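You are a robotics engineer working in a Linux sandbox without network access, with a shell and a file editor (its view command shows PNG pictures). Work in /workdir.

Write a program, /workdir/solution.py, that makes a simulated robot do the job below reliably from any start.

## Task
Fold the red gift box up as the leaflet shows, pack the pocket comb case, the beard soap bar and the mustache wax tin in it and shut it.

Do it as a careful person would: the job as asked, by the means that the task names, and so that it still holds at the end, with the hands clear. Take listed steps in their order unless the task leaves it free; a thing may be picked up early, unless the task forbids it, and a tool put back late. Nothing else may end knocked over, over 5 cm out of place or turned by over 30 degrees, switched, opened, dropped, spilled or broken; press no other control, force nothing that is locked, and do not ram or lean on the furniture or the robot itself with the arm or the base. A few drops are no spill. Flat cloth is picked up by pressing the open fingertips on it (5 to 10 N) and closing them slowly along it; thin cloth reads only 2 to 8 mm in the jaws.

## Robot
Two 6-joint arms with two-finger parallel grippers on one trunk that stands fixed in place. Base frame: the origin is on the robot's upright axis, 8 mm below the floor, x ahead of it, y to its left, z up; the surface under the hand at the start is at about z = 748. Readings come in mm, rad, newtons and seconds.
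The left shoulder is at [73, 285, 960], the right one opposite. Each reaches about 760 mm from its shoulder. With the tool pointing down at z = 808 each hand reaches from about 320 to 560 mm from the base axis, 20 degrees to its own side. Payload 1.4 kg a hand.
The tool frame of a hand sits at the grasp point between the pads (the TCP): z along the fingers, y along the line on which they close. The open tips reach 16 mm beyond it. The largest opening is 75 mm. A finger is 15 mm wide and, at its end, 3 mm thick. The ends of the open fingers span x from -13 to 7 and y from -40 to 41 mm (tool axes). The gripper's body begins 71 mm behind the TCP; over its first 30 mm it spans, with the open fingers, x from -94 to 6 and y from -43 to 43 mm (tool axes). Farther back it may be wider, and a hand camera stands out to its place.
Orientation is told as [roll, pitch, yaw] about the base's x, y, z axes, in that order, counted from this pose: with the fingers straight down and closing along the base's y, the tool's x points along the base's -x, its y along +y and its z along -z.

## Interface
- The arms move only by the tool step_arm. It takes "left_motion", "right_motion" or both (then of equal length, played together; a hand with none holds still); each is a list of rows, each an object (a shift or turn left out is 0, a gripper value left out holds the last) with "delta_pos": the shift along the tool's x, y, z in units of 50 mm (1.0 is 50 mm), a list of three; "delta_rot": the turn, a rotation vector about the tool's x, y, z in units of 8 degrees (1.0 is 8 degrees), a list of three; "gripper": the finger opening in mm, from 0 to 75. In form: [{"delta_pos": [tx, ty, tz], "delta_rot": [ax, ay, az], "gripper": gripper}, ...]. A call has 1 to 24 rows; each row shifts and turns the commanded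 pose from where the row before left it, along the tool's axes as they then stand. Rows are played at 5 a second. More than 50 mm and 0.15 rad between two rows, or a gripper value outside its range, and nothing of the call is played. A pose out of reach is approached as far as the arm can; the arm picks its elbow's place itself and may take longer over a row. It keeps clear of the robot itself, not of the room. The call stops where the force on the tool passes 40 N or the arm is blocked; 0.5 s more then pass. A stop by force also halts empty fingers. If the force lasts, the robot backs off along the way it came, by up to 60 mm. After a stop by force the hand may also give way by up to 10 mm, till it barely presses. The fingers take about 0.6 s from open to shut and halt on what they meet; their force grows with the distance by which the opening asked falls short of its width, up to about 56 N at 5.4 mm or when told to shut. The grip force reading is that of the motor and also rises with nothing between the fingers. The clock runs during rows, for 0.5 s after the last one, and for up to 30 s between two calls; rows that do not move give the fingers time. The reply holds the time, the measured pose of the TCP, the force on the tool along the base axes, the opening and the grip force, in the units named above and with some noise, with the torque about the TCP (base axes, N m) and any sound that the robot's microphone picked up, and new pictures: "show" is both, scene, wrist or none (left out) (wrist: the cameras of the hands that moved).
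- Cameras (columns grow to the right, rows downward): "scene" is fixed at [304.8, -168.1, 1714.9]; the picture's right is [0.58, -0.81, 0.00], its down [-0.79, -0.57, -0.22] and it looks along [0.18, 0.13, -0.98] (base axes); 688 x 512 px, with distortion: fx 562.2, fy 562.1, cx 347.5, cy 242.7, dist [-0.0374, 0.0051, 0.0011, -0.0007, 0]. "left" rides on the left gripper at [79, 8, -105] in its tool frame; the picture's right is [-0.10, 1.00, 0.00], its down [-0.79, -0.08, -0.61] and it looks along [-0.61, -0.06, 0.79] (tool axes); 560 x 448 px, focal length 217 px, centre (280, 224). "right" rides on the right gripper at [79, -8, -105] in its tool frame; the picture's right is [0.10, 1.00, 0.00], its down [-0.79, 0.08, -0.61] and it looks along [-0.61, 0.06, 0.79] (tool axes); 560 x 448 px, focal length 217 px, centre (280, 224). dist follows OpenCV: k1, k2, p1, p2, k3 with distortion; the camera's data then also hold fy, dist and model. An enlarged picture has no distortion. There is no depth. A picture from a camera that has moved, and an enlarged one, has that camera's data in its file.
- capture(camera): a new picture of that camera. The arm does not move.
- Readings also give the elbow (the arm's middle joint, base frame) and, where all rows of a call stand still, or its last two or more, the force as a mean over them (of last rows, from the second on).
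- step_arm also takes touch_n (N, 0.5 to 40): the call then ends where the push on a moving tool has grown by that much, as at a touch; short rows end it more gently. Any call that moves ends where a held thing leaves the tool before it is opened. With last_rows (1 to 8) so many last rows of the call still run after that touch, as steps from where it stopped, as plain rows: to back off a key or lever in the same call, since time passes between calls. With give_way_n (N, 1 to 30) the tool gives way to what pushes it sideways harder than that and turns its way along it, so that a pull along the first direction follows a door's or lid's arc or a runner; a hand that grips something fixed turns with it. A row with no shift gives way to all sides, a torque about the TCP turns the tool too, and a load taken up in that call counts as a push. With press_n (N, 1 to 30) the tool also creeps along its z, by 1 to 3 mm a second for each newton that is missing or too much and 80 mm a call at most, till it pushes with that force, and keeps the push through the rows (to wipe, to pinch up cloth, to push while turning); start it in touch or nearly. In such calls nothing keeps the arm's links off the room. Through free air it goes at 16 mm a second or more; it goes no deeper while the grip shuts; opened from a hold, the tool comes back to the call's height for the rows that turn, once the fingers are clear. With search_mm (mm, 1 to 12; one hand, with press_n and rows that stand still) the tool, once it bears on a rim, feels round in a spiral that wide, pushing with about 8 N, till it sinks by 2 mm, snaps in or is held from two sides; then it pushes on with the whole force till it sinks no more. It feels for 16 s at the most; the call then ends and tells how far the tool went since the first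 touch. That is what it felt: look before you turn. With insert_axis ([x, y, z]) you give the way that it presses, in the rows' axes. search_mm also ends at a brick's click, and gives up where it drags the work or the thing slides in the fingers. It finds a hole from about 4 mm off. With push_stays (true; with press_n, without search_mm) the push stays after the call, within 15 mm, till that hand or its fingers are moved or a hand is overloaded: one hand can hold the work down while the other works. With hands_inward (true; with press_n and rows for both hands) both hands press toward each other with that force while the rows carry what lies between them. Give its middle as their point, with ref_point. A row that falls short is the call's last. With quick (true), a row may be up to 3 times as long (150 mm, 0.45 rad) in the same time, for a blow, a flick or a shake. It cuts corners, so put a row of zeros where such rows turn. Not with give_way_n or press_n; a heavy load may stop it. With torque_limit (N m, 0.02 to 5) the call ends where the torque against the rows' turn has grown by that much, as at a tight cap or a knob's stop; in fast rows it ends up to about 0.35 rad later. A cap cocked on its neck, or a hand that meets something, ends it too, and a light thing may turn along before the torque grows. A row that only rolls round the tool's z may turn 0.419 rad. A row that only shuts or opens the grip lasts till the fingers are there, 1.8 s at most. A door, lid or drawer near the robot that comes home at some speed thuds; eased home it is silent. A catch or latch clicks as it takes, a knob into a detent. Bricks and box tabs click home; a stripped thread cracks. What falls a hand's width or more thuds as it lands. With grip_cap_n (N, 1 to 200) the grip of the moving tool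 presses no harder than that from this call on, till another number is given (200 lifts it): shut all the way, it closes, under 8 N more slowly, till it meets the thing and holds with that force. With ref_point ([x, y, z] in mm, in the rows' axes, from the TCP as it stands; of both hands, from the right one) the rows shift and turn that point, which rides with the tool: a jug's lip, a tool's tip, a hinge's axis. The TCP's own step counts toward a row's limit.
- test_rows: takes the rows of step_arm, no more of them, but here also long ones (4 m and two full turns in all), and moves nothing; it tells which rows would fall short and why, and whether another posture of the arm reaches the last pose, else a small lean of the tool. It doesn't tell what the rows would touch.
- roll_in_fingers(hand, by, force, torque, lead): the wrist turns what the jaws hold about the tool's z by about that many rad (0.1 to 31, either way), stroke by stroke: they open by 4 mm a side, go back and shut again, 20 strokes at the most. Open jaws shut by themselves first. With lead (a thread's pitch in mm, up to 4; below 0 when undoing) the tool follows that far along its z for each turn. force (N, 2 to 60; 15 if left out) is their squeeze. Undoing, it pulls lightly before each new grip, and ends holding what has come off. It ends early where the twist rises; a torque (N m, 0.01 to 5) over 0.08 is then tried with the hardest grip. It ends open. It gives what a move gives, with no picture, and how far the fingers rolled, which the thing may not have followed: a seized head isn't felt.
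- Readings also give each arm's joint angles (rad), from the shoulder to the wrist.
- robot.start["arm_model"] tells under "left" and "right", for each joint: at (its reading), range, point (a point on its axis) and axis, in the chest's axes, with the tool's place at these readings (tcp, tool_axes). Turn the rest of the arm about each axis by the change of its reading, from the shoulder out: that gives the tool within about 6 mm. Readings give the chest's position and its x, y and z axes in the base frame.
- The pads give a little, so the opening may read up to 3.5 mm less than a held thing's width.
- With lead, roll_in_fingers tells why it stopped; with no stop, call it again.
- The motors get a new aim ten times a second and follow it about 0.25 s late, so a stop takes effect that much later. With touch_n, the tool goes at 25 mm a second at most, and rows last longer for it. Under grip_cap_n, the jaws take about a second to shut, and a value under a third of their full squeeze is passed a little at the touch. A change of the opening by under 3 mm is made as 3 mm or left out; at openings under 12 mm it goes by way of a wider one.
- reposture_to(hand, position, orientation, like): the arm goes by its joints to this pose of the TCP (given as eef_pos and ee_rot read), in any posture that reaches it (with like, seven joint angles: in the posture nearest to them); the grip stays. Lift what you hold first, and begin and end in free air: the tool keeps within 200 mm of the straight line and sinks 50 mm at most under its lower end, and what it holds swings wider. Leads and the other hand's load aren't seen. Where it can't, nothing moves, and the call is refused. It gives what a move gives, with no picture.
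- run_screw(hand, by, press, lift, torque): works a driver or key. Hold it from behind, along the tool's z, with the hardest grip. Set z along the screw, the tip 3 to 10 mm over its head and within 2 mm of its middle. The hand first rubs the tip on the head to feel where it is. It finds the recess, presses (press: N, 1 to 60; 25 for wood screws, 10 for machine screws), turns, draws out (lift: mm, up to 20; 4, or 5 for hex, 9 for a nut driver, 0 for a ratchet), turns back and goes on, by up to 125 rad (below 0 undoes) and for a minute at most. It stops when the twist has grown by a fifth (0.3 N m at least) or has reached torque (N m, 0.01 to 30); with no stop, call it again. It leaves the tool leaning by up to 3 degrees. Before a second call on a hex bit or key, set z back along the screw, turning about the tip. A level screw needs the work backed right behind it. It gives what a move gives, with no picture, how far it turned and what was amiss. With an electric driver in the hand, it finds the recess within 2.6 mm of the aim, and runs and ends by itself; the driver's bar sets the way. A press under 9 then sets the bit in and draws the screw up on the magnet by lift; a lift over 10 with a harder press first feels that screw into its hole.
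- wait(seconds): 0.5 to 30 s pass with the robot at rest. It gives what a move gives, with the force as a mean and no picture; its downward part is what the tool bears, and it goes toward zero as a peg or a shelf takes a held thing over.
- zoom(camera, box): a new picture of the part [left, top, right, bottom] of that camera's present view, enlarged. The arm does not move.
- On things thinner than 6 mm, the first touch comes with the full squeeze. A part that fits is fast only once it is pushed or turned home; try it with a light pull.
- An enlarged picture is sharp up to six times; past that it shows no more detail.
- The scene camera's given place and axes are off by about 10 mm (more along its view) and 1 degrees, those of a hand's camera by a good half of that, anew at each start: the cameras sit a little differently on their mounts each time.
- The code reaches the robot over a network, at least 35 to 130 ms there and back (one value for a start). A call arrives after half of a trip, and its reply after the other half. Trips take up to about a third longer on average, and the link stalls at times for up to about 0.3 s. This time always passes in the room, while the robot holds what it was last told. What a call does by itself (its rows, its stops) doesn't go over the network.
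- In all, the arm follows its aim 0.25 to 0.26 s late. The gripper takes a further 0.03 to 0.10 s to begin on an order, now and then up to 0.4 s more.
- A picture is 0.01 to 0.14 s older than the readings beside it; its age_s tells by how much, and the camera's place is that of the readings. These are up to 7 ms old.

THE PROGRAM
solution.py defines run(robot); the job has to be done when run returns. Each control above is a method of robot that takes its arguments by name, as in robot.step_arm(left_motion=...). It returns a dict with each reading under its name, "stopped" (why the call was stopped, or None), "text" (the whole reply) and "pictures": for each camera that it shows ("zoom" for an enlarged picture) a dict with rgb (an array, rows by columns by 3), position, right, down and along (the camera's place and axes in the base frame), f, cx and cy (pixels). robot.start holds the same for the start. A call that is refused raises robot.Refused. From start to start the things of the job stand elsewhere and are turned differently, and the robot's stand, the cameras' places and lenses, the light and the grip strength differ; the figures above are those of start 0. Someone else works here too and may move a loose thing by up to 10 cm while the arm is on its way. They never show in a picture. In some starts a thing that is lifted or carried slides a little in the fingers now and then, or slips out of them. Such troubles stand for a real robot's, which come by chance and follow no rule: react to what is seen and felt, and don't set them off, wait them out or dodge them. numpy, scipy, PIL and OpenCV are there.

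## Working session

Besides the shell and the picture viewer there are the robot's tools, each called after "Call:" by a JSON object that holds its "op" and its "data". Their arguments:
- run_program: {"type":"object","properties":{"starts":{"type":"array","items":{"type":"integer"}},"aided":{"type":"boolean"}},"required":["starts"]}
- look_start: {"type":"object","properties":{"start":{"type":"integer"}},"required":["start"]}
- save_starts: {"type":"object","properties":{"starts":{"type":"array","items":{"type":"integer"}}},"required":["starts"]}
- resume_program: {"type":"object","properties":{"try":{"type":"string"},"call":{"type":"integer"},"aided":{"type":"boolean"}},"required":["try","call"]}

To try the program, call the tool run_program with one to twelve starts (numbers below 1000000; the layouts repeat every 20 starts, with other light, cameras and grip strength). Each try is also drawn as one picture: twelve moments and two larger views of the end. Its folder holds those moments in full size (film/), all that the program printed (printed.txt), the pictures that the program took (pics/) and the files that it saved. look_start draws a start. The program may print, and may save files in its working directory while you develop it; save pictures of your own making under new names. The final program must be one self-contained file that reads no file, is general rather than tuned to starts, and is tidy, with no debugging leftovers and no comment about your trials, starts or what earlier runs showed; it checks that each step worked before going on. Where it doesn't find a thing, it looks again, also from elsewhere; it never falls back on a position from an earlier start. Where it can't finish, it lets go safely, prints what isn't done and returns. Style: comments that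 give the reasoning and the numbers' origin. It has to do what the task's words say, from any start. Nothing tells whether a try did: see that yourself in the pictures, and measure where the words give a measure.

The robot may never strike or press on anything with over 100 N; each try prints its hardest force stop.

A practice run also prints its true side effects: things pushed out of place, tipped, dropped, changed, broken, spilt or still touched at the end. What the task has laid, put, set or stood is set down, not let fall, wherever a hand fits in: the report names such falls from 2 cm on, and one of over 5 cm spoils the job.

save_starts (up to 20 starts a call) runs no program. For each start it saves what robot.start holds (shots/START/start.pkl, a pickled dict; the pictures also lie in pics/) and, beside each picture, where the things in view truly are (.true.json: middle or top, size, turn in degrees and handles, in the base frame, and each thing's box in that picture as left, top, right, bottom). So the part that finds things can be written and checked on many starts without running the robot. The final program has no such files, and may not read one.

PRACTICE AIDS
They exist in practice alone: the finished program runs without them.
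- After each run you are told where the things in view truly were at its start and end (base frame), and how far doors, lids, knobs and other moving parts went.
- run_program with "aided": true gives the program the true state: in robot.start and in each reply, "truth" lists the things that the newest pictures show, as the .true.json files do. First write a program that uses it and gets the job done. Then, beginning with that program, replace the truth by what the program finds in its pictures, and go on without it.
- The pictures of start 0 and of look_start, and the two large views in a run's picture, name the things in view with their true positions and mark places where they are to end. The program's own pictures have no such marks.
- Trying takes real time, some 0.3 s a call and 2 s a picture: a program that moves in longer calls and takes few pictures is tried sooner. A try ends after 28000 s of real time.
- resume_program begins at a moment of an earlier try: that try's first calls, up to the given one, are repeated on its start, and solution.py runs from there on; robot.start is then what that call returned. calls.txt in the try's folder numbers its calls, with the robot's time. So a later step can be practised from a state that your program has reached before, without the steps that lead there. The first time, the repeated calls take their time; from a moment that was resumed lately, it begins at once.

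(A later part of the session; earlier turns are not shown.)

```bash
cd /workdir/src && cat p3_box.py p5_bench.py
```

```text
# ---------------------------------------------------------------------------- the box
# Box frame: origin under the middle of the base, u to the right, v toward the lid, z up.
# The die cut is measured from enlarged pictures of the flat blank; the card is 2 mm thick.
# Only the right half is given.  A fold angle is 0 when flat and 90 in the finished box.

def symmetric(half):
    return half + [(-u, v) for u, v in half[::-1]]


Panel = namedtuple('Panel', 'parent hinge axis outline')
EAR = [(86, 58), (133.5, 58), (137.4, 62), (137.4, 96.3), (112.5, 110.3), (86, 112)]
WING = [(86.6, 116.8), (95.9, 120.9), (104.2, 127.1), (113, 136.6), (121.5, 148.5), (129.5, 162.1),
        (129.5, 201), (80, 218.6)]
TUCK = [(75.7, 223.7), (75.7, 253.5), (74.1, 261.9), (69.2, 269.2), (62.2, 273.9), (53.8, 275.6)]
PANELS = {
    'base': Panel(None, None, None, symmetric([(88.3, -56), (88.3, 56)])),
    'front': Panel('base', (0, -56), (-1, 0), symmetric([(3, -103), (7.6, -105.8), (10.8, -113.4),
                                                         (86, -113.4), (86, -56)])),
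    'back': Panel('base', (0, 56), (1, 0), symmetric([(86, 56), (86, 114.3)])),
    'lid': Panel('back', (0, 114.3), (1, 0), symmetric([(80, 114.3), (80, 223.7)])),
    'tuck': Panel('lid', (0, 223.7), (1, 0), symmetric(TUCK)),
    'front_ear': Panel('front', (86, 0), (0, -1), [(u, -v) for u, v in EAR[::-1]]),
    'back_ear': Panel('back', (86, 0), (0, -1), EAR),
    'outer': Panel('base', (88.3, 0), (0, -1), [(88.3, -56.7), (146.4, -56.7), (146.4, 56.7), (88.3, 56.7)]),
    'top': Panel('outer', (146.4, 0), (0, -1), [(146.4, -53.7), (151, -53.5), (151, 53.5), (146.4, 53.7)]),
    'inner': Panel('top', (151, 0), (0, -1), [(151, -53.5), (206.8, -50.7), (206.8, 50.7), (151, 53.5)]),
    'wing': Panel('lid', (80, 0), (0, -1), [(80, 116)] + WING),
}
MIDDLE = ('base', 'front', 'back', 'lid', 'tuck')       # the other panels come in pairs
OUTLINE = np.array(symmetric(
    [(10.8, -113.4), (86, -113.4)] + PANELS['front_ear'].outline[:-1]
    + [(133.5, -56.7), (146.4, -56.7), (146.4, -53.7), (206.8, -50.7), (206.8, 50.7), (146.4, 53.7),
       (146.4, 56.7), (133.5, 56.7)] + EAR[1:] + WING + [(80, 223.7)] + TUCK))


def crease(side, name):
    """The key under which the fold angle of a panel on that side is kept."""
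    return name if name in MIDDLE else f'{side} {name}'


@lru_cache(256)
def hinge(name, angle):
    R, pivot = rotv(np.array([*PANELS[name].axis, 0]) * np.radians(angle)), np.array([*PANELS[name].hinge, 1.])
    return pose(R, pivot - R @ pivot)


def panel(name, **angles):
    """The pose that takes points of a right-hand panel from the flat blank to the folded box."""
    parent = PANELS[name].parent
    return panel(parent, **angles) @ hinge(name, angles.get(name, 0)) if parent else np.eye(4)


SHEETS = [(side, name) for name in PANELS for side in HANDS if side == 'right' or name not in MIDDLE]
CREASES = [crease(*sheet) for sheet in SHEETS[1:]]
CORNERS = [np.array([(u, v, 1) for u, v in PANELS[name].outline]) for _, name in SHEETS]


def sheet_poses(folds):
    """The poses of all panels, left and right, for these fold angles."""
    angles = {side: {name: folds.get(crease(side, name), 0) for name in PANELS} for side in HANDS}
    return np.array([MIRROR[side] @ panel(name, **angles[side]) for side, name in SHEETS])


def sprung_back(angle):
    """What this card keeps of a bend that was held for six seconds or more."""
    return min(angle - 13.5, .65 * angle - 5)


# ---------------------------------------------------------------------------- hand poses
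# Every motion is written for the right hand on the right side of the box, in the box frame.
# The left hand makes the mirror image of it.

Aim = namedtuple('Aim', 'pose force jaws')
MIRROR = {'left': np.diag([-1., 1, 1, 1]), 'right': np.eye(4)}
SWAP_FINGERS = {'left': np.diag([1., -1, 1, 1]), 'right': np.eye(4)}


def facing(camera, lean=0, toward=None):
    """Fingers down with the camera at that azimuth (0 outward, 270 toward the robot); then the
    hand leans over toward an azimuth, by default the camera's."""
    c, s = cos_sin(camera if toward is None else toward)
    return rotv(np.radians(lean) * np.array([-s, c, 0])) @ rz(camera + 180) @ DOWN


def abreast(lean, rock=0, yaw=0):
    """Jaws closing along u; the hand rocks toward the robot and then leans outward."""
    return rz(yaw) @ ry(lean) @ rx(rock) @ facing(270)


def aim(point, R, force=(0, 0, 0), jaws=None, spot=(0, 0, 0)):
    """Put a spot of the hand (tool axes, from between the fingertips) on a point."""
    return Aim(pose(R, np.subtract(point, R @ spot)), np.array(force, float), jaws)


def beside(target, u=0, v=0, z=0):
    """The same aim some way off, pressing on nothing."""
    return Aim(shift(u, v, z) @ target.pose, np.zeros(3), target.jaws)


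def finger_points():
    """Points on one shut finger.  It is a wedge, straight on the camera's side (x = 7)."""
    depth, back, thickness = [0, 30, 57, 73], [-6, -33, -57, -90], [3, 10, 21, 29]
    return np.array([(x, y, -d) for d in range(0, 74, 3) for y in (d / 24, np.interp(d, depth, thickness))
                     for x in np.linspace(np.interp(d, depth, back), 7, 12)])


FINGER = finger_points()
FINGERS = np.vstack([FINGER, FINGER * (1, -1, 1)])


def against(name, angles, point, R, gap=0, push=0, fingers=FINGERS):
    """Shut fingers on the outside of a folded panel, their tip over a point of the blank.
    With a gap they hover that far off; without one they may push."""
    T, outline = panel(name, **angles), np.float32(PANELS[name].outline)
    local = fingers @ (T[:3, :3].T @ R).T + (*point, 0)
    depth = max(z for u, v, z in local.tolist() if cv2.pointPolygonTest(outline, (u, v), False) >= 0)
    return aim(apply(T, (*point, -depth - gap)), R, T[:3, 2] * push * (gap == 0), 0)


# ---------------------------------------------------------------------------- the things
# berth: the pose in which a thing first touches the base, in its hand's half of the box frame.
# The comb case ends along the front wall, the soap and the tin side by side behind it; that
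# leaves room for the lid's flaps.  leans: how the hand may lean when it grips, the best first.

Thing = namedtuple('Thing', 'hand colour size round leans berth')
THINGS = {
    'comb case': Thing('right', 'tan', (105, 34, 16), False, (10, 0, 20, 30, 40),
                       aim((8, -12, 2), rx(10), spot=(0, -17, 0)).pose),
    'soap bar': Thing('right', 'green', (72, 46, 19), False, (10, 0, 20, 30),
                      aim((28, 2, 2), rx(19), spot=(0, -23, 0)).pose),
    'wax tin': Thing('left', 'black', (51, 51, 18), True, (37,),
                     aim((15, 17, 2), ry(-13) @ rz(270), spot=(0, -25, 0)).pose),
}


def thing_outline(name):
    """Points round the foot of a thing, in its own frame."""
    thing = THINGS[name]
    ring = np.array([(*cos_sin(angle), 0) for angle in np.arange(0, 360, 22.5)])
    if not thing.round:
        ring /= np.abs(ring).max(1, keepdims=True)
    return ring * thing.size / 2


# ---------------------------------------------------------------------------- moving and looking

class Bench(Rig):
    """The robot at its table: motions in the box's frame, and what the cameras tell of the box."""

    # (fingertip, facing) for the calibration: four high views, then the postures used in folding.
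    SURVEY = [((150, 0, 150), (270, 8, 0)), ((140, 20, 140), (330, 15)), ((150, -30, 140), (225, 15, 320)),
              ((140, 30, 130), (20, 20, 0)), ((150, 80, 75), (270, 22, 290)), ((110, 60, 75), (270, 60, 352)),
              ((120, 30, 70), (245, 60, 335)), ((90, 20, 65), (300, 45, 330)), ((90, -60, 60), (0, 25, 350)),
              ((90, 30, 60), (0, 45, 330)), ((170, 0, 60), (0, 42)), ((120, 30, 60), (0, 32, 300)),
              ((120, 20, 60), (270, 36, 290)), ((190, 10, 60), (270, 8, 320))]
    # From here a hand camera sees the whole box past the fingers, and the scene camera sees it too.
    LOOKOUT = aim((265, -70, 175), facing(345, 50), jaws=0)

    def __init__(self, robot):
        super().__init__(robot)
        self.cameras = robot.start['pictures']
        self.scene = self.cameras['scene']
        self.scene_fix = np.eye(4)      # corrects the given pose of the scene camera
        self.box = level(385, 0, 740, -90)      # nominal, until the blank has been found
        self.folds = {crease(side, name): 0. for side in HANDS for name in PANELS if name != 'base'}
        self.leaflet = self.table = None
        self.folding = False            # from then on the box stays square before the robot
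        self.way_out = {}               # of the hand that holds the box

    def world(self, hand, target, frame=None):
        frame = (self.box if frame is None else frame) @ MIRROR[hand]
        return Aim(frame @ target.pose @ SWAP_FINGERS[hand], frame[:3, :3] @ target.force, target.jaws)

    def own(self, hand, T, jaws=None):
        """A pose of the fingertips in the base frame, as an aim of that hand."""
        return Aim(inv(self.box @ MIRROR[hand]) @ T @ SWAP_FINGERS[hand], np.zeros(3), jaws)

    def here(self, hand):
        arm = self.arms[hand]
        return self.own(hand, arm.tip(arm.goal.q))

    def go(self, hand, *aims, other=(), step=25, turn=.12, exact=False, **options):
        """Move along straight lines, at step mm and turn rad a row; the other hand may move too.
        exact is for motions that end in free air, where the hand can be made to arrive."""
        plans = {hand: aims, OTHER[hand]: other} if other else {hand: aims}
        before = {h: self.arms[h].q for h in plans}
        self.play({h: self.arms[h].line([self.world(h, a) for a in plans[h]], step, turn) for h in plans}, **options)
        if exact:
            free = [h for h in plans if not self.arms[h].goal.force.any()]
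            for h in free:
                self.arms[h].learn(before[h])
            self.settle(free)

    def swing(self, targets, frame=None, **options):
        self.play({hand: self.arms[hand].arc(self.world(hand, target, frame).pose, target.jaws)
                   for hand, target in targets.items()}, **options)

    @staticmethod
    def gate(target):
        """Beside the box and above the things, where the hand has room to turn."""
        u, v, z = target.pose[:3, 3]
        return beside(target, max(225 - u, 15), min(0, 20 - v / 2), max(105 - z, 10))

    def enter(self, hand, target):
        self.swing({hand: self.gate(target)})
        self.go(hand, beside(target))

    def leave(self, hand):
        here = self.here(hand)
        path = [here] + self.way_out.pop(hand, [])
        self.go(hand, *path, self.gate(path[-1]))

    def withdraw(self):
        """Both hands to the lookouts.  The holder goes last, or a bent flap would fling the box away."""
        nominal = level(385, 0, self.box[2, 3], -90)
        for hand in sorted(HANDS, key=lambda h: h in self.way_out):
            u, _, z = self.here(hand).pose[:3, 3]
            if self.folding and (u < 220 or z < 100):
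                self.leave(hand)
            elif z < 70:
                self.go(hand, beside(self.here(hand), z=75 - z))
        self.swing(dict.fromkeys(HANDS, self.LOOKOUT), nominal, grip_cap_n=200)

    def park(self):
        """Both hands high up beside their shoulders, out of the scene camera's view of the table."""
        self.swing(dict.fromkeys(HANDS, aim((470, 0, 0), facing(270), jaws=0)), level(215, 0, 985, -90))

    def scene_view(self, point=None, radius=None):
        """An enlarged picture by the scene camera round a point, or of all that it sees."""
        height, width = self.scene['rgb'].shape[:2]
        window = [0, 0, width, height]
        if point is not None:
            window = self.window(self.scene, self.scene_fix @ camera_pose(self.scene), point, radius)
        picture = self.call('zoom', camera='scene', box=window)['pictures']['zoom']
        return View(picture, self.scene_fix @ camera_pose(picture))

    def hand_view(self, hand, point, radius):
        arm = self.arms[hand]
        window = self.window(self.cameras[hand], arm.tip() @ arm.mount, point, radius)
        picture = self.call('zoom', camera=hand, box=window)['pictures']['zoom']
        fix = arm.tip() @ arm.mount @ inv(arm.reading @ TIP @ arm.nominal_mount)
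        return View(picture, fix @ camera_pose(picture))

    @staticmethod
    def window(picture, T, point, radius):
        size = np.array(picture['rgb'].shape[1::-1])
        x, y, z = apply(inv(T), point)
        z = max(z, 1)
        half = size * min(.5, picture['f'] * radius / z / size[1])
        centre = np.clip(picture['f'] * np.array([x, y]) / z + (picture['cx'], picture['cy']), half, size - half)
        return [int(n) for n in (*(centre - half), *(centre + half))]

    def find_blank(self):
        """Locate the flat blank.  It lies level, which corrects the scene camera's tilt as well."""
        for _ in range(3):
            guess = spot_blank(self.scene_view(), self.box[2, 3])
            if guess is not None:
                view = self.scene_view(apply(guess, (0, 60, 0)), 265)
                camera = view.T
                if locate_camera(view, guess) is not None:
                    return camera @ inv(view.T) @ guess
            self.withdraw()
            self.park()
        raise Failure('the flat box cannot be found')

    def calibrate(self):
        self.park()
        for attempt in range(3):
            seen = self.find_blank()
            self.box = level(*seen[:3, 3], yaw_of(seen))
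            self.scene_fix = self.box @ inv(seen) @ self.scene_fix
            frame = level(360, .6 * apply(self.box, (0, 50, 0))[1] + 20 * attempt, self.box[2, 3], -90)
            fits = [Calibration(arm, self.box) for arm in self.arms.values()]
            for number, (point, posture) in enumerate(self.SURVEY):
                before = {hand: arm.q for hand, arm in self.arms.items()}
                self.swing(dict.fromkeys(HANDS, aim(point, facing(*posture), jaws=75)), frame)
                for hand, arm in self.arms.items():
                    arm.learn(before[hand])
                pictures = self.play(dict.fromkeys(HANDS, []), show='wrist')['pictures']
                for fit in fits:
                    fit.add(pictures[fit.arm.hand])
                    if number == 3:     # a first estimate, before the hands go low
                        fit.rough([40, 40, 30, 30, 20, 20, 14, 10, 7, 5, 3, 2, 2])
            for fit in fits:
                fit.rough([10, 7, 5, 3, 2, 2])
            agreed = all([fit.fine() for fit in fits])
            self.park()
            if agreed and apart(self.find_blank(), self.box)[0] < 8:    # nobody has moved the blank
                break
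        else:
            raise Failure('the arms cannot be calibrated')
        # So far all is in the scene camera's frame; the shoulders know better where the robot is.
        centring = shift(*np.mean([a.chain.points[0] - apply(a.base, a.chain.points[0]) for a in self.arms.values()], 0))
        self.box, self.scene_fix = centring @ self.box, centring @ self.scene_fix
        for arm in self.arms.values():
            arm.base = centring @ arm.base
        view = self.scene_view()
        self.leaflet, self.table = find_leaflet(view, self.box), find_table(view, self.box)

    def inspect(self, expected):
        """Measure the box's pose and folds from the lookouts; expected holds the folds that should have changed."""
        for radius in 240, 340:
            middle = apply(self.box, (0, 60 if expected.get('back', self.folds['back']) < 60 else 0, 40))
            views = [self.scene_view(middle, radius)] + [self.hand_view(h, middle + (0, 0, 40), radius) for h in HANDS]
            self.box, self.folds, self.share = Measurement(views, self.box).fit(self.folds, expected)
            if self.share > .55:
                return
        raise Failure('the box cannot be made out any more')

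    def find(self, name):
        """Where a thing lies now, by the scene camera or else by a hand camera from several places."""
        z = self.box[2, 3]
        self.park()
        for guess in spot_thing(self.scene_view(), name, z):
            if (place := fit_thing(self.scene_view(guess[:3, 3], 110), name, guess)) is not None:
                return place
        for hand in sorted(HANDS, key=lambda h: h != THINGS[name].hand):
            for u, v, camera in (400, 0, 270), (280, 0, 350), (300, 120, 290), (130, 0, 270):
                self.swing({hand: aim((u, v, 245), facing(camera), jaws=75)}, level(290, 0, z, -90))
                for guess in spot_thing(self.hand_view(hand, self.box[:3, 3], np.inf), name, z):
                    if (place := fit_thing(self.hand_view(hand, guess[:3, 3], 130), name, guess)) is not None:
                        return place
            self.park()
        raise Failure(f'the {name} cannot be found')
```

```bash
cd /workdir/src && cat p6_fold.py p8_job.py
```

```text
# ---------------------------------------------------------------------------- folding

class Folder(Bench):
    """The single folds.  Each begins with both hands clear; `hand` folds and the other one holds."""

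    def angle(self, hand, name):
        return self.folds[crease(hand, name)]

    def hold_flat(self, hand, point, R, force, jaws=0, clear=(0, 0, 28)):
        """Press card that lies on the table.  The hand lands gently before it bears down."""
        spot = aim((*point, 3), R, jaws=jaws)
        self.enter(hand, beside(spot, *clear))
        self.way_out[hand] = [beside(spot, *clear)]
        self.go(hand, beside(spot, z=25), beside(spot, z=7), step=12, exact=True)
        self.bear_down(hand, spot, force)
        return spot._replace(force=np.array([0., 0, -force]))

    def hold_side(self, hand, force):
        """Two spread fingertips on the flat side flap keep the box from turning."""
        self.hold_flat(hand, (178, 0), facing(0, 35), force, 70, clear=(20, -8, 30))

    def hold_base(self, hand):
        return self.hold_flat(hand, (36, -7), facing(9, 28, 342), 12, clear=(26, -7, 72))

    def hold_wall(self, hand, force, v=-10, u=70, rock=20):
        """Lay the shut fingers across the top of a finished side wall."""
        spot = aim((u, v, 60), abreast(72, rock), jaws=0)
        if self.here(hand).pose[0, 3] > 200:
            self.enter(hand, beside(spot, 40, 0, 30))
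        self.go(hand, beside(spot, 40, 0, 30), beside(spot, z=8), exact=True)
        self.way_out[hand] = [beside(spot, 60, -15 - v / 2, 14)]
        self.bear_down(hand, spot, force)

    def hold_any_side(self, hand):
        if self.angle(hand, 'outer') > 60:
            self.hold_wall(hand, 10)
        else:
            self.hold_side(hand, 12)

    def bear_down(self, hand, spot, force):
        self.go(hand, *[spot._replace(force=np.array([0, 0, -3.]))] * 3, step=3)
        if self.arms[hand].error()[2] < -7:
            raise Trouble('the holding hand has missed the box')
        self.go(hand, spot._replace(force=np.array([0., 0, -force])))

    def pop(self, hand, holder, edge, outward, radius, rock, strokes):
        """Lift a flap off the table.  Nothing gets under flat card, so a pad is pushed against its
        cut edge and carries it up by friction, on an arc about the crease.  The other finger is
        over the flap and bends it on as the hand goes.  Each stroke is (push, angles on the arc)."""
        jaws, turn = 50, rz(outward)
        # The hand rocks toward the robot at a side edge, and toward its own side at the front edge.
        flip = np.diag([1., 1 if outward == 0 else -1, 1])
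        R = turn @ flip @ abreast(6, rock, -4) @ flip

        def pad(out, up, push=0, down=0):
            return aim((*edge, 0) + turn @ (out, 0, up), R, turn @ (-push, 0, -down), jaws, flip @ (6, -jaws / 2, 0))

        def brace(push):    # the holder leans against the push, so that its soft joints stay put
            return holder._replace(force=holder.force + turn @ (.7 * push, 0, 0) * (-1, 1, 1))

        self.enter(hand, pad(8, 40))
        for push, angles in strokes:
            self.go(hand, pad(4, 6), step=15, exact=True)
            # Land 3 mm outside the edge and slide in; the table's friction takes 2.4 N of the push.
            self.go(hand, pad(3, 0, 0, 1), pad(3, 0, 0, 2.5), *[pad(3, 0, 0, 4)] * 2, *[pad(0, 0, 6.4, 4)] * 2,
                    pad(0, 0, push, 4), other=[holder] * 7 + [brace(4)] * 3 + [brace(push)], step=2)
            arc = [cos_sin(angle) for angle in angles]
            # Briskly, as the edge creeps off the pad with time.
            self.go(hand, *[pad(radius * (c - 1), radius * s, push * c, .8 * push * s) for c, s in arc], step=11)
            self.wait(7)
            c, s = arc[-1]
            self.go(hand, pad(radius * (c - 1), .8 * radius * s), pad(10, .7 * radius * s), pad(10, 25), other=[holder])
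        self.go(hand, beside(pad(12, 60), 15))

    def pop_wing(self, hand):
        """The lid's far edge is out of reach, so a wing is bent up to serve as its handle."""
        holder = self.hold_flat(OTHER[hand], (30, 180), facing(350, 40, 325), 14)
        strokes = [(6, (10, 20, 40)), (4, (20, 40, 55))]
        self.pop(hand, holder, (129.5, 180), 0, 49.5, 20, strokes[int(self.angle(hand, 'wing') > 12):])

    def raise_back(self, hand):
        """Lift the lid by that handle; the back wall's crease has the longest lever and gives."""
        self.hold_flat(OTHER[hand], (65, max(-35, 272 - self.box[0, 3])), facing(0, 40, 350), 10)

        def grip(back, wing=None, out=26, jaws=None):
            wing = np.interp(back, (0, 60), (38, 15)) if wing is None else wing
            R = abreast(90, 0, np.interp(back, (0, 70), (-10, 8)))
            return Aim(panel('wing', back=back, wing=wing) @ pose(R, (80 + out, 180, 1)), np.zeros(3), jaws)

        start = max(0, self.angle(hand, 'back'))
        self.enter(hand, beside(grip(start, out=75, jaws=30), z=15))
        self.go(hand, grip(start, out=62), exact=True)
        self.go(hand, grip(start), step=8, exact=True)
        self.go(hand, *[grip(start, jaws=0)] * 9, grip_cap_n=12)
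        self.go(hand, *map(grip, np.linspace(start, 76, 9)[1:]), step=15)
        self.wait(8)
        self.go(hand, grip(64, 17), grip(52, 17), grip(42, 17), *[grip(42, 17, jaws=30)] * 2, grip(42, 17, 80), step=15)

    def pop_front(self, hand):
        holder = self.hold_flat(OTHER[hand], (28, 25), facing(0, 42), 25, 52)
        strokes = [(9, (8, 18, 28, 38)), (6, (15, 30, 45, 60, 70))]
        self.pop(hand, holder, (50, -113.4), 270, 57.4, 20, strokes[int(self.angle(hand, 'front') > 12):])

    def stand_back(self, hand):
        """From behind, push the back wall right over until its ears bear on the side flaps."""
        self.hold_side(OTHER[hand], 16)
        start = np.clip(self.angle(hand, 'back'), 24, 70)

        def finger(angle, push=0, returning=False):
            c, s = cos_sin(angle)
            # First on the lid, where there is room under it; then on the wall, or the lid's crease gives.
            radius = 48 if returning else np.interp(angle, (85, 125), (92, 48))
            rock = np.interp(angle, (80, 130), (-14, 0)) if returning else np.interp(angle, (50, 100, 130), (20, 5, 0))
            R = abreast(np.interp(angle, (25, 60, 100, 150), (72, 70, 55, 40)), rock)
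            point = (np.interp(angle, (28, 90), (80, 68)), 56 + radius * c + 4 * s, radius * s - 4 * c)
            return aim(point, R, (0, -push * s, push * c), 0, (3, 0, 0))

        self.enter(hand, beside(finger(start), 100))
        self.go(hand, finger(start))
        self.go(hand, *[finger(a, np.interp(a, (60, 100, 138, 156), (0, 1.5, 2, 7)))
                        for a in np.linspace(start + 5, 156, 15)], step=12)
        self.wait(10)
        back = [finger(a, returning=True) for a in (145, 130, 115, 100, 85)]
        self.go(hand, *back, beside(back[-1], 85), aim((230, 45, 110), abreast(60, 10)), step=15)

    def flatten_wing(self, hand):
        """Bend the handle flat again: it would be in the way of the hands."""
        self.hold_side(OTHER[hand], 16)
        start, back, lid = (self.angle(hand, name) for name in ('wing', 'back', 'lid'))

        def grip(wing, out=14, jaws=None, forward=2):   # erring forward does not undo the back wall
            T = panel('wing', back=back + forward, lid=lid, wing=wing)
            return Aim(T @ pose(abreast(90, 0, 40), (80 + out, 160 + out / 2, 1)), np.zeros(3), jaws)

        self.enter(hand, grip(start, 90, 35))
        self.go(hand, grip(start), exact=True)
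        self.go(hand, *[grip(start, jaws=0)] * 6, *[grip(a, forward=6) for a in np.linspace(start, -12, 5)], grip_cap_n=25)
        self.wait(6)
        self.go(hand, grip(0, forward=4), grip(0, jaws=30), grip(0), grip(0, 80))

    def stand_front(self, hand):
        self.hold_side(OTHER[hand], 22)
        start, flip = min(self.angle(hand, 'front'), 70), np.diag([1., -1, 1])
        R = rz(270) @ flip @ abreast(15, 32) @ flip

        def finger(angle, push=0, gap=0):
            (c, s), (c_low, s_low) = cos_sin(angle), cos_sin(max(angle, 70))
            # The tip hangs 12 mm past the wall's edge.
            point = (62, -56 - 57.4 * c + 12 * c_low - 4 * s_low - gap, 57.4 * s - 12 * s_low - 4 * c_low)
            return aim(point, R, (0, push * s, push * c), 0)

        self.enter(hand, beside(finger(start, gap=22), z=38))
        self.go(hand, finger(start, gap=22), finger(start, gap=10), step=15, exact=True)
        self.go(hand, *[finger(a, np.interp(a, (138, 156), (2.5, 7))) for a in np.linspace(start + 2, 156, 13)], step=8)
        self.wait(10)
        self.go(hand, *map(finger, (140, 125, 110, 95, 80)), aim((80, -90, 100), R), step=10)

    def fold_back_ear(self, hand):
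        """One stroke, low on the ear and near its end, so that the wall is not levered open."""
        self.hold_side(OTHER[hand], 15)
        start, top = min(self.angle(hand, 'back_ear') - 5, 40), 158
        postures = np.array([(265, 55, 355), (258, 56, 346), (244, 58, 333), (220, 58, 315)])

        def finger(angle, gap=0, push=1, farthest=None):
            part = np.clip((farthest or angle) / top, 0, 1)
            R = facing(*[np.interp(angle, (-22, 40, 95, top), column) for column in postures.T])
            return against('back_ear', dict(back=92, back_ear=angle), (125 + 5 * part, 68 - 3 * part), R, gap, push)

        self.enter(hand, beside(finger(start, 9), 45, 0, 20))
        self.go(hand, beside(finger(start, 9), 30), finger(start, 9), step=12, exact=True)
        self.go(hand, *map(finger, np.linspace(start, 90, 7)[1:]), step=10)
        self.go(hand, *map(finger, np.linspace(90, top, 5)[1:]), step=10)
        self.wait(7)
        rest = sprung_back(top)
        off = finger(rest, 12, 0, top)
        self.go(hand, *[finger(top + part * (rest - top), 2 * part, 0, top) for part in (.25, .5, .75, 1)],
                off, beside(off, 60, 0, 20), step=10)

    def fold_front_ear(self, hand):
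        """Shut fingers start the ear; then they open, and the second one backs the wall meanwhile."""
        self.hold_side(OTHER[hand], 15)
        start, top = min(self.angle(hand, 'front_ear') - 5, 40), 156

        def touch(angle, R, gap, push):
            return against('front_ear', dict(front=92, front_ear=angle), (np.interp(angle, (0, top), (126, 129)), -68),
                           R, gap, push * np.interp(angle, (100, 140), (1, .3)), FINGER * (1, -1, 1))

        def shut(angle, gap=0):
            R = facing(np.interp(angle, (40, 95), (349, 354)), 45, np.interp(angle, (-22, 95), (330, 340)))
            return touch(angle, R, gap, 1)

        def spread(angle, gap=0):
            camera = np.interp(angle, (40, 90), (352, 360))
            one = touch(angle, facing(camera, 44, camera + np.interp(angle, (100, 125), (0, 3))), gap, 1)
            to_wall = one.pose[1, 3] + 57 + np.interp(angle, (100, 130), (5, 0))
            jaws = 50 if angle < 100 else min(50, to_wall)
            return Aim(one.pose @ shift(0, jaws / 2, 0), one.force, jaws)

        self.enter(hand, beside(shut(start, 9), 45, 0, 25))
        self.go(hand, beside(shut(start, 9), 30, 0, 3), shut(start, 9), step=12, exact=True)
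        self.go(hand, *map(shut, np.linspace(start, 95, 7)[1:]), step=10)
        self.go(hand, shut(75, 3), shut(55, 3), shut(42, 8), *[spread(42, 8)] * 3, step=10)
        self.go(hand, *map(spread, (60, 80, 100)), step=10)
        self.go(hand, *map(spread, np.linspace(100, top, 7)[1:]), step=4)
        self.wait(7)
        rest = sprung_back(top)
        off = spread(rest, 12)
        self.go(hand, *[spread(top + part * (rest - top), 2 * part) for part in (.25, .5, .75, 1)],
                off, beside(off, 60, 0, 20), step=6)

    def pop_side(self, hand):
        strokes = [(6, (10, 20, 40)), (4, (20, 40, 60, 80))]
        self.pop(hand, self.hold_base(OTHER[hand]), (206.8, -15), 0, 58, 32, strokes[int(self.side_lift(hand) > 12):])

    def side_lift(self, hand):
        return sum(self.angle(hand, name) for name in ('outer', 'top', 'inner'))

    def raise_side(self, hand):
        """The back of the inner finger pushes the raised end inward until the outer wall stands."""
        self.hold_base(OTHER[hand])
        jaws = 70

        def finger(outer, top, inner, push=0, gap=0):
            T, total = panel('inner', outer=outer, top=top, inner=inner), outer + top + inner
            if total < 80:      # on the cut edge, 12 mm above the tip; later the tip on the face
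                point, spot = apply(T, (206.8, -5, 0)), (0, jaws / 2 + 5, -12)
            else:
                point, spot = apply(T, (195, -5, -2)), (0, jaws / 2 + 1.5, -1)
            return aim(point + (gap, 0, 0), abreast(np.interp(total, (32, 100, 140), (8, 25, 35)), 33),
                       push * T[:3, 2], jaws, spot)

        self.enter(hand, beside(finger(0, 8, 24, gap=20), z=25))
        self.go(hand, finger(0, 8, 24, gap=10), step=12, exact=True)
        shapes = [(0, 8, 24), (0, 12, 33), (0, 15, 45)] + [(outer, 18, 52) for outer in (8, 20, 35, 50, 65, 78, 87)]
        self.go(hand, *[finger(*shape, push=1.5) for shape in shapes], step=8)
        self.wait(6)
        self.go(hand, finger(75, 14, 42), finger(60, 10, 32), finger(50, 8, 28, gap=8), finger(45, 8, 28, gap=25), step=10)

    def crease_ridge(self, hand):
        """The side wall has two creases 5 mm apart.  The stiffer one gives only when the ridge is
        pressed hard from above, and without it the tabs cannot reach their slots."""
        self.hold_any_side(OTHER[hand])

        def finger(outer, top, inner, inward=0, down=0, gap=0):
            point = apply(panel('inner', outer=outer, top=top, inner=inner), (175, -10, -1))
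            return aim(point + (gap, 0, 0), abreast(76, 10), (-inward, 0, -down), 0, (3, -2, 0))

        self.enter(hand, finger(46, 8, 33, gap=25))
        self.go(hand, finger(46, 8, 33, gap=10), exact=True)
        self.go(hand, *[finger(outer, 8, 33, .6) for outer in (46, 60, 70, 80, 88)], step=6)
        self.go(hand, finger(90, 15, 50, 1.5, 1.5), finger(90, 20, 70, 1.5, 3), step=4)
        for force in (10, 15, 20, 25):
            if self.arms[hand].error()[2] < -18:
                raise Trouble('the finger has slipped off the ridge')
            self.go(hand, *[finger(90, 20, 70, 3, force)] * 2, step=4)
        self.wait(6)
        self.go(hand, finger(90, 20, 70, 1, 2), *[finger(outer, 20, 40) for outer in (88, 70, 50)],
                finger(50, 20, 30, gap=20), step=6)

    def roll_side(self, hand):
        """Pinch the inner wall down over the ears, then draw it down until its tabs click home."""
        self.hold_any_side(OTHER[hand])

        def rear(outer, gap=0):
            point = apply(panel('outer', outer=outer), (122.3, -5, 0)) + (gap, 0, 0)
            return aim(point, abreast(np.interp(outer, (50, 90), (55, 40)), 33), (-(gap == 0), 0, 0), 66, (4, -33, 0))

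        def pinch(top, inner, down_inside, up_outside):
            a = apply(panel('inner', outer=89, top=top, inner=inner), (151 + down_inside, -5, 0))
            b = apply(panel('outer', outer=89), (88.3 + up_outside, -5, 0))
            R = abreast(np.degrees(np.arctan2(a[2] - b[2], b[0] - a[0])), 33)
            return aim((a + b) / 2, R, (-1, 0, -.7), min(75, norm(b - a)), (4, 0, 0))

        def astride(z, lean, width, jaws=None, down=0):
            return aim((89.5, -5, z), abreast(lean, 33), (0, 0, -down), width if jaws is None else jaws, (0, -width / 2, 0))

        self.enter(hand, beside(rear(48, 35), z=25))
        self.go(hand, rear(48, 10), step=15, exact=True)
        self.go(hand, *map(rear, (50, 60, 70, 80, 89)), step=6)
        for shape in (55, 40, 40, 34), (68, 48, 40, 32), (80, 56, 40, 28), (86, 62, 42, 22):
            self.go(hand, *[pinch(*shape)] * 3, step=3, turn=.05)
        self.go(hand, astride(19, 0, 30), astride(18, -4, 25), step=3, turn=.05)
        for width in (20, 15, 10):      # the tabs scrape over the base here, so the grip is capped
            self.go(hand, *[astride(18, -4, width)] * 3, step=2, turn=.05, grip_cap_n=18)
        self.go(hand, *[astride(18, -4, 6, 0)] * 4, *[astride(18, 0, 6, 0)] * 2)
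        self.go(hand, *[astride(18, 0, 6, 0)] * 5, grip_cap_n=3)
        for z in (11, 6):
            self.go(hand, *[astride(z, 0, 6, 0, 7)] * 4, step=.7)
        self.go(hand, astride(12, 0, 6, 0), *[astride(12, 0, 6, 20)] * 4)
        self.go(hand, astride(85, 0, 6, 20), grip_cap_n=200)
        self.hold_wall(hand, 15)        # a press on the ridge seats tabs that have not clicked yet

    def fold_wing(self, hand):
        """The other hand steadies the upright lid by the tuck flap, which is still flat."""
        holder, start, top = OTHER[hand], min(self.angle(hand, 'wing'), 45), 158
        lid = dict(back=90, lid=0)

        def steady(u, z, jaws=None, down=0):
            return aim((u, 55, z), facing(0, 24), (0, 0, -down), jaws)

        def finger(angle, gap=0):
            R = facing(np.interp(angle, (0, 155), (360, 348)), 50, np.interp(angle, (0, 155), (362, 330)))
            return against('wing', dict(lid, wing=angle), (119, 188), R, gap, 1)

        self.swing({holder: steady(150, 215, 50), hand: beside(finger(start, 15), 70, 0, 20)})
        self.go(holder, steady(70, 205), steady(10, 203), other=[finger(start, 12)], exact=True)
        self.way_out[holder] = [steady(10, 203, 40)] * 3 + [steady(70, 205), steady(150, 215)]
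        self.go(holder, *[steady(10, 203, 0)] * 5, steady(10, 203, 0, 4))
        for angles in np.linspace(start, 50, 3), (70, 95), (115, 135, top):
            self.go(hand, *map(finger, angles), step=8)
        self.wait(7)
        rest = sprung_back(top)
        self.go(hand, *[finger(top + part * (rest - top), 2 * part) for part in (.25, .5, .75, 1)], finger(rest, 15), step=8)

    def fold_tuck(self, hand):
        """A push would bend the lid instead, so the nearly shut jaws twist the flap like a wrench.
        Once it is bent over, a finger can press it on from above."""
        self.hold_wall(OTHER[hand], 10, v=-30)
        top = 132

        def wrench(angle, up=10, jaws=4, lid=0):
            R = abreast(90, 0, np.interp(angle, (20, 80), (65, 90)))
            return Aim(panel('tuck', back=90, lid=lid, tuck=angle - lid) @ pose(R, (0, 223.7 + up, 1)), np.zeros(3), jaws)

        def finger(angle, gap=0, down=2, farthest=None):
            R = rx(np.interp(farthest or angle, (60, 150), (5, 20))) @ facing(0, 25)
            return against('tuck', dict(back=90, tuck=angle), (0, 264.7), R, gap)._replace(force=np.array([0., 0, -down]))

        if self.angle(hand, 'tuck') < 40:
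            self.swing({hand: beside(wrench(0, 75, 40), 140, -30)})
            self.go(hand, wrench(0, 68, 40), wrench(0, 10, 40), exact=True)
            self.go(hand, *[wrench(0)] * 3, *[wrench(a, lid=-a / 9) for a in (15, 30, 45, 60, 75, 86)])
            self.wait(7)
            self.go(hand, wrench(70, lid=-4), wrench(58), wrench(58, jaws=30), wrench(58, 75, 30),
                    beside(wrench(58, 75, 0), 0, 10, 25))
        else:
            self.enter(hand, finger(55, 25, 0))
        self.go(hand, finger(55, 25, 0), finger(55, 10, 0), exact=True)
        for angles in (55, 70, 85), (100, 115, top):
            self.go(hand, *map(finger, angles), step=8)
        self.wait(8)
        rest = sprung_back(top)
        self.go(hand, *[finger(a, 0, 0, top) for a in np.linspace(top, rest, 5)[1:]], finger(rest, 25, 0, top), step=8)

    @staticmethod
    def on_lid(angle, gap=0, forward=0, down=0):
        R = rx(np.interp(angle, (0, 45, 90), (-6, 0, 5))) @ facing(0, np.interp(angle, (0, 60), (45, 30)))
        return against('lid', dict(back=90, lid=angle), (-5, 202), R, gap)._replace(force=np.array([0., -forward, -down]))

    def lower_lid(self, hand):
        """Bring the lid down until the tuck flap nearly meets the front wall; it springs back half way."""
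        start = min(self.angle(hand, 'lid'), 30)
        self.hold_wall(OTHER[hand], 14, v=-42, u=73, rock=18)
        self.enter(hand, beside(self.on_lid(start, 8), z=50))
        self.go(hand, self.on_lid(start, 8), exact=True)
        self.go(hand, *[self.on_lid(a, 0, 2, 1) for a in np.linspace(start, 38, 4)], self.on_lid(50, 0, 1, 1), step=8)
        self.wait(4)
        self.leave(OTHER[hand])     # from here on the push is downward and holds the box itself
        self.go(hand, *[self.on_lid(a, down=1) for a in (65, 75, 83)], step=8)
        self.wait(8)
        self.go(hand, *map(self.on_lid, (70, 60, 50)), self.on_lid(50, 30), step=8)

    def tuck_in(self, hand):
        """The flap's end passes inside the front wall only while it is bent by more than 103 degrees.
        One hand stands behind the box; the other pinches flap and lid and leads both down."""
        lid, tuck, steerer = self.angle(hand, 'lid'), self.angle(hand, 'tuck'), OTHER[hand]

        def stop(gap, z=20, push=0):
            return aim((-8, 67 + gap, z), rx(-10) @ facing(0, 36), (0, -push, 0), 0)

        def pinch(lid, tuck, gap=0, along=32):
            a = apply(panel('tuck', back=90, lid=lid, tuck=tuck), (5, 223.7 + along, -gap))
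            b = apply(panel('lid', back=90, lid=lid), (5, 193.7, -gap))
            R = rx(np.degrees(np.arctan2(b[2] - a[2], b[1] - a[1]))) @ facing(0, 38)
            return aim((a + b) / 2, R, (0, 0, 0) if gap else (0, 1, -.5), min(75, norm(b - a)))

        over = pinch(lid, tuck, 14)
        self.enter(hand, stop(12, 110))
        self.go(hand, stop(8, 40), stop(4), step=15, exact=True)
        self.enter(steerer, beside(over, 40, 0, 40))
        self.go(steerer, over, exact=True)
        self.go(hand, stop(0), step=3)
        for shapes in [(lid, tuck), (52, 85)], [(54, 100), (55, 112)], [(62, 113)], [(68, 112)], [(73, 106, 0, 29)]:
            self.go(steerer, *[pinch(*shape) for shape in shapes], other=[stop(0, push=1)], step=3, turn=.05)
        off = pinch(73, 100, 3, 29)
        self.go(steerer, off, off._replace(jaws=60), other=[stop(0, push=1), stop(0)], step=4)
        self.go(steerer, beside(off, 0, -15, 40)._replace(jaws=60), other=[stop(10), stop(15, 108)])

    def press_lid(self, hand):
        self.enter(hand, self.on_lid(70, 25))
        self.go(hand, self.on_lid(72, 4), exact=True)
        self.go(hand, *[self.on_lid(a, down=force) for a, force in ((75, 1), (80, 2), (85, 3), (90, 3), (90, 6))], step=3)
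        self.wait(8)
        self.go(hand, self.on_lid(90), self.on_lid(90, 60), step=8)


# ---------------------------------------------------------------------------- the job

class Job(Packer):
    """The order of the steps, each with its check."""

    def __init__(self, robot):
        super().__init__(robot)
        self.places = {}            # where each thing was last seen
        self.lead = 'right'         # the hand that works behind the box
        self.latched = dict.fromkeys(HANDS, False)

    def back_off(self):
        """After a stop: let go, and draw the hands back along their fingers."""
        self.carrying = False
        for hand in sorted(HANDS, key=lambda h: h in self.way_out):
            here = self.here(hand)
            if hand not in self.way_out and here.pose[2, 3] < 215 and (here.pose[0, 3] < 220 or here.pose[2, 3] < 100):
                loose = here._replace(jaws=min(75, self.arms[hand].width + 10))
                self.go(hand, *[loose] * 3, beside(loose, *(-50 * here.pose[:3, 2] + (0, 0, 15))), step=10, grip_cap_n=200)

    def until(self, what, done, action, hand=None, tries=3, **expected):
        """Do the action, draw back and look, until the check passes.  expected: the folds it should leave."""
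        for attempt in range(tries + 1):
            if done():
                return
            if attempt == tries:
                raise Failure(f'could not {what}')
            try:
                action()
            except Trouble as trouble:
                print(f'{what}: {trouble}')
                self.back_off()
            self.withdraw()
            self.inspect({crease(hand, name): angle for name, angle in expected.items()})

    def bend(self, hand, action, least, tries=3, **expected):
        """Repeat a fold until the first of the named panels keeps at least that angle."""
        name = next(iter(expected))
        self.until(f'fold the {crease(hand, name)}', lambda: self.angle(hand, name) >= least, lambda: action(hand),
                   hand, tries, **expected)

    def slide(self, x, slack=1):
        """Bring the box square before the robot, its middle at that x."""
        goal = level(x, 0, self.box[2, 3], -90)
        self.until('slide the box into place', lambda: alike(self.box, goal, 10 * slack, .05 * slack),
                   lambda: self.drag(goal), tries=14)

    def farthest(self, wanted, points):
        """The x for the box, up to the wanted one, at which those points of its frame clear the leaflet."""
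        while leaflet_room(self.leaflet, apply(level(wanted, 0, self.box[2, 3], -90) @ MIRROR[self.lead], points)) < 12:
            wanted -= 2
        return wanted

    def settle_box(self):
        """Put the box back where the hands work best, if the folding has shoved it away."""
        hands_behind = [(221, 226, 83), (244, 178, 28), (-259, 158, 28)]    # their farthest points
        self.slide(self.farthest(390, np.vstack([self.edges(), hands_behind])), slack=1.8)

    def clear_table(self):
        self.places = {name: self.find(name) for name in THINGS}
        for name in sorted(THINGS, key=lambda n: -abs(self.places[n][1, 3])):
            if self.in_the_way(name, self.places[name]):
                self.until(f'move the {name} aside', lambda: not self.in_the_way(name, self.locate(name)),
                           lambda: self.put_aside(name), tries=6)
        self.withdraw()

    def locate(self, name):
        self.places[name] = self.find(name)
        return self.places[name]

    def lift_back_wall(self):
        if self.leaflet is not None:
            room = {h: leaflet_room(self.leaflet, apply(level(385, 0, self.box[2, 3], -90) @ MIRROR[h], [(232, 280, 86)]))
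                    for h in HANDS}
            self.lead = 'right' if room['right'] >= min(0, room['left'] - 15) else 'left'
        self.slide(self.farthest(335, np.vstack([RIM, (232, 330, 86)])))    # that is the lifting hand's camera
        self.folding = True
        self.bend(self.lead, self.pop_wing, 22, tries=5, wing=30)
        self.bend(self.lead, self.raise_back, 22, back=30, wing=28)

    def lift_front_wall(self):
        x = 385     # the lifting finger must land on the table in front of the flap
        while x < 440 and within(self.table, apply(level(x, 0, 0, -90) @ MIRROR[self.lead], (50, -113, 0))) < 25:
            x += 3
        self.slide(self.farthest(x, self.edges()))
        self.bend(self.lead, self.pop_front, 22, tries=6, front=30)

    def stand_long_walls(self):
        self.settle_box()
        self.bend(self.lead, self.stand_back, 85, back=92, wing=28)
        self.until('flatten the wing', lambda: self.angle(self.lead, 'wing') < 14, lambda: self.flatten_wing(self.lead),
                   self.lead, wing=0)
        self.settle_box()
        self.bend(self.lead, self.stand_front, 85, front=91)

    def fold_ears(self):
        for hand in self.lead, OTHER[self.lead]:
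            self.settle_box()
            self.bend(hand, self.fold_back_ear, 85, back_ear=93)
            self.bend(hand, self.fold_front_ear, 85, front_ear=93)

    def fold_side(self, hand):
        def roll():
            clicks = self.clicks
            try:
                self.roll_side(hand)
            finally:
                self.latched[hand] = self.clicks > clicks

        self.settle_box()
        self.until(f'lift the {hand} side', lambda: self.side_lift(hand) > 22, lambda: self.pop_side(hand),
                   hand, 5, top=8, inner=24)
        self.bend(hand, self.raise_side, 35, outer=46, top=8, inner=33)
        self.until(f'crease the {hand} side', lambda: self.side_lift(hand) - self.angle(hand, 'outer') > 60,
                   lambda: self.crease_ridge(hand), hand, outer=50, top=50, inner=30)
        self.until(f'latch the {hand} side', lambda: self.latched[hand], roll, hand, outer=90, top=90, inner=90)

    def fold_left_side(self):
        self.fold_side('left')

    def fold_right_side(self):
        self.fold_side('right')

    def is_packed(self, name):
        u, v, _ = np.abs(apply(inv(self.box) @ self.locate(name), thing_outline(name))).max(0)
        return u < 88 and v < 60

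    def pack_things(self):
        self.settle_box()
        for name in THINGS:
            self.until(f'pack the {name}', lambda: self.is_packed(name), lambda: self.pack(name), tries=6)

    def fold_flaps(self):
        self.settle_box()
        for hand in HANDS:
            self.bend(hand, self.fold_wing, 85, wing=92)
        self.bend('right', self.fold_tuck, 68, tuck=77)

    def shut_lid(self):
        self.settle_box()
        self.bend('right', self.lower_lid, 38, lid=48, tuck=77)
        self.bend('right', self.tuck_in, 66, lid=74, tuck=101)
        self.bend('right', self.press_lid, 87, lid=90)

    STEPS = ('calibrate', 'clear_table', 'lift_back_wall', 'lift_front_wall', 'stand_long_walls', 'fold_ears',
             'fold_left_side', 'fold_right_side', 'pack_things', 'fold_flaps', 'shut_lid')


def run(robot):
    job = Job(robot)
    for number, step in enumerate(job.STEPS):
        try:
            getattr(job, step)()
        except (Trouble, Failure) as reason:
            print(f'Stopped: {reason}.  Not done:', ', '.join(job.STEPS[number:]).replace('_', ' '))
            return
    print('The box is folded, packed and shut.')
```

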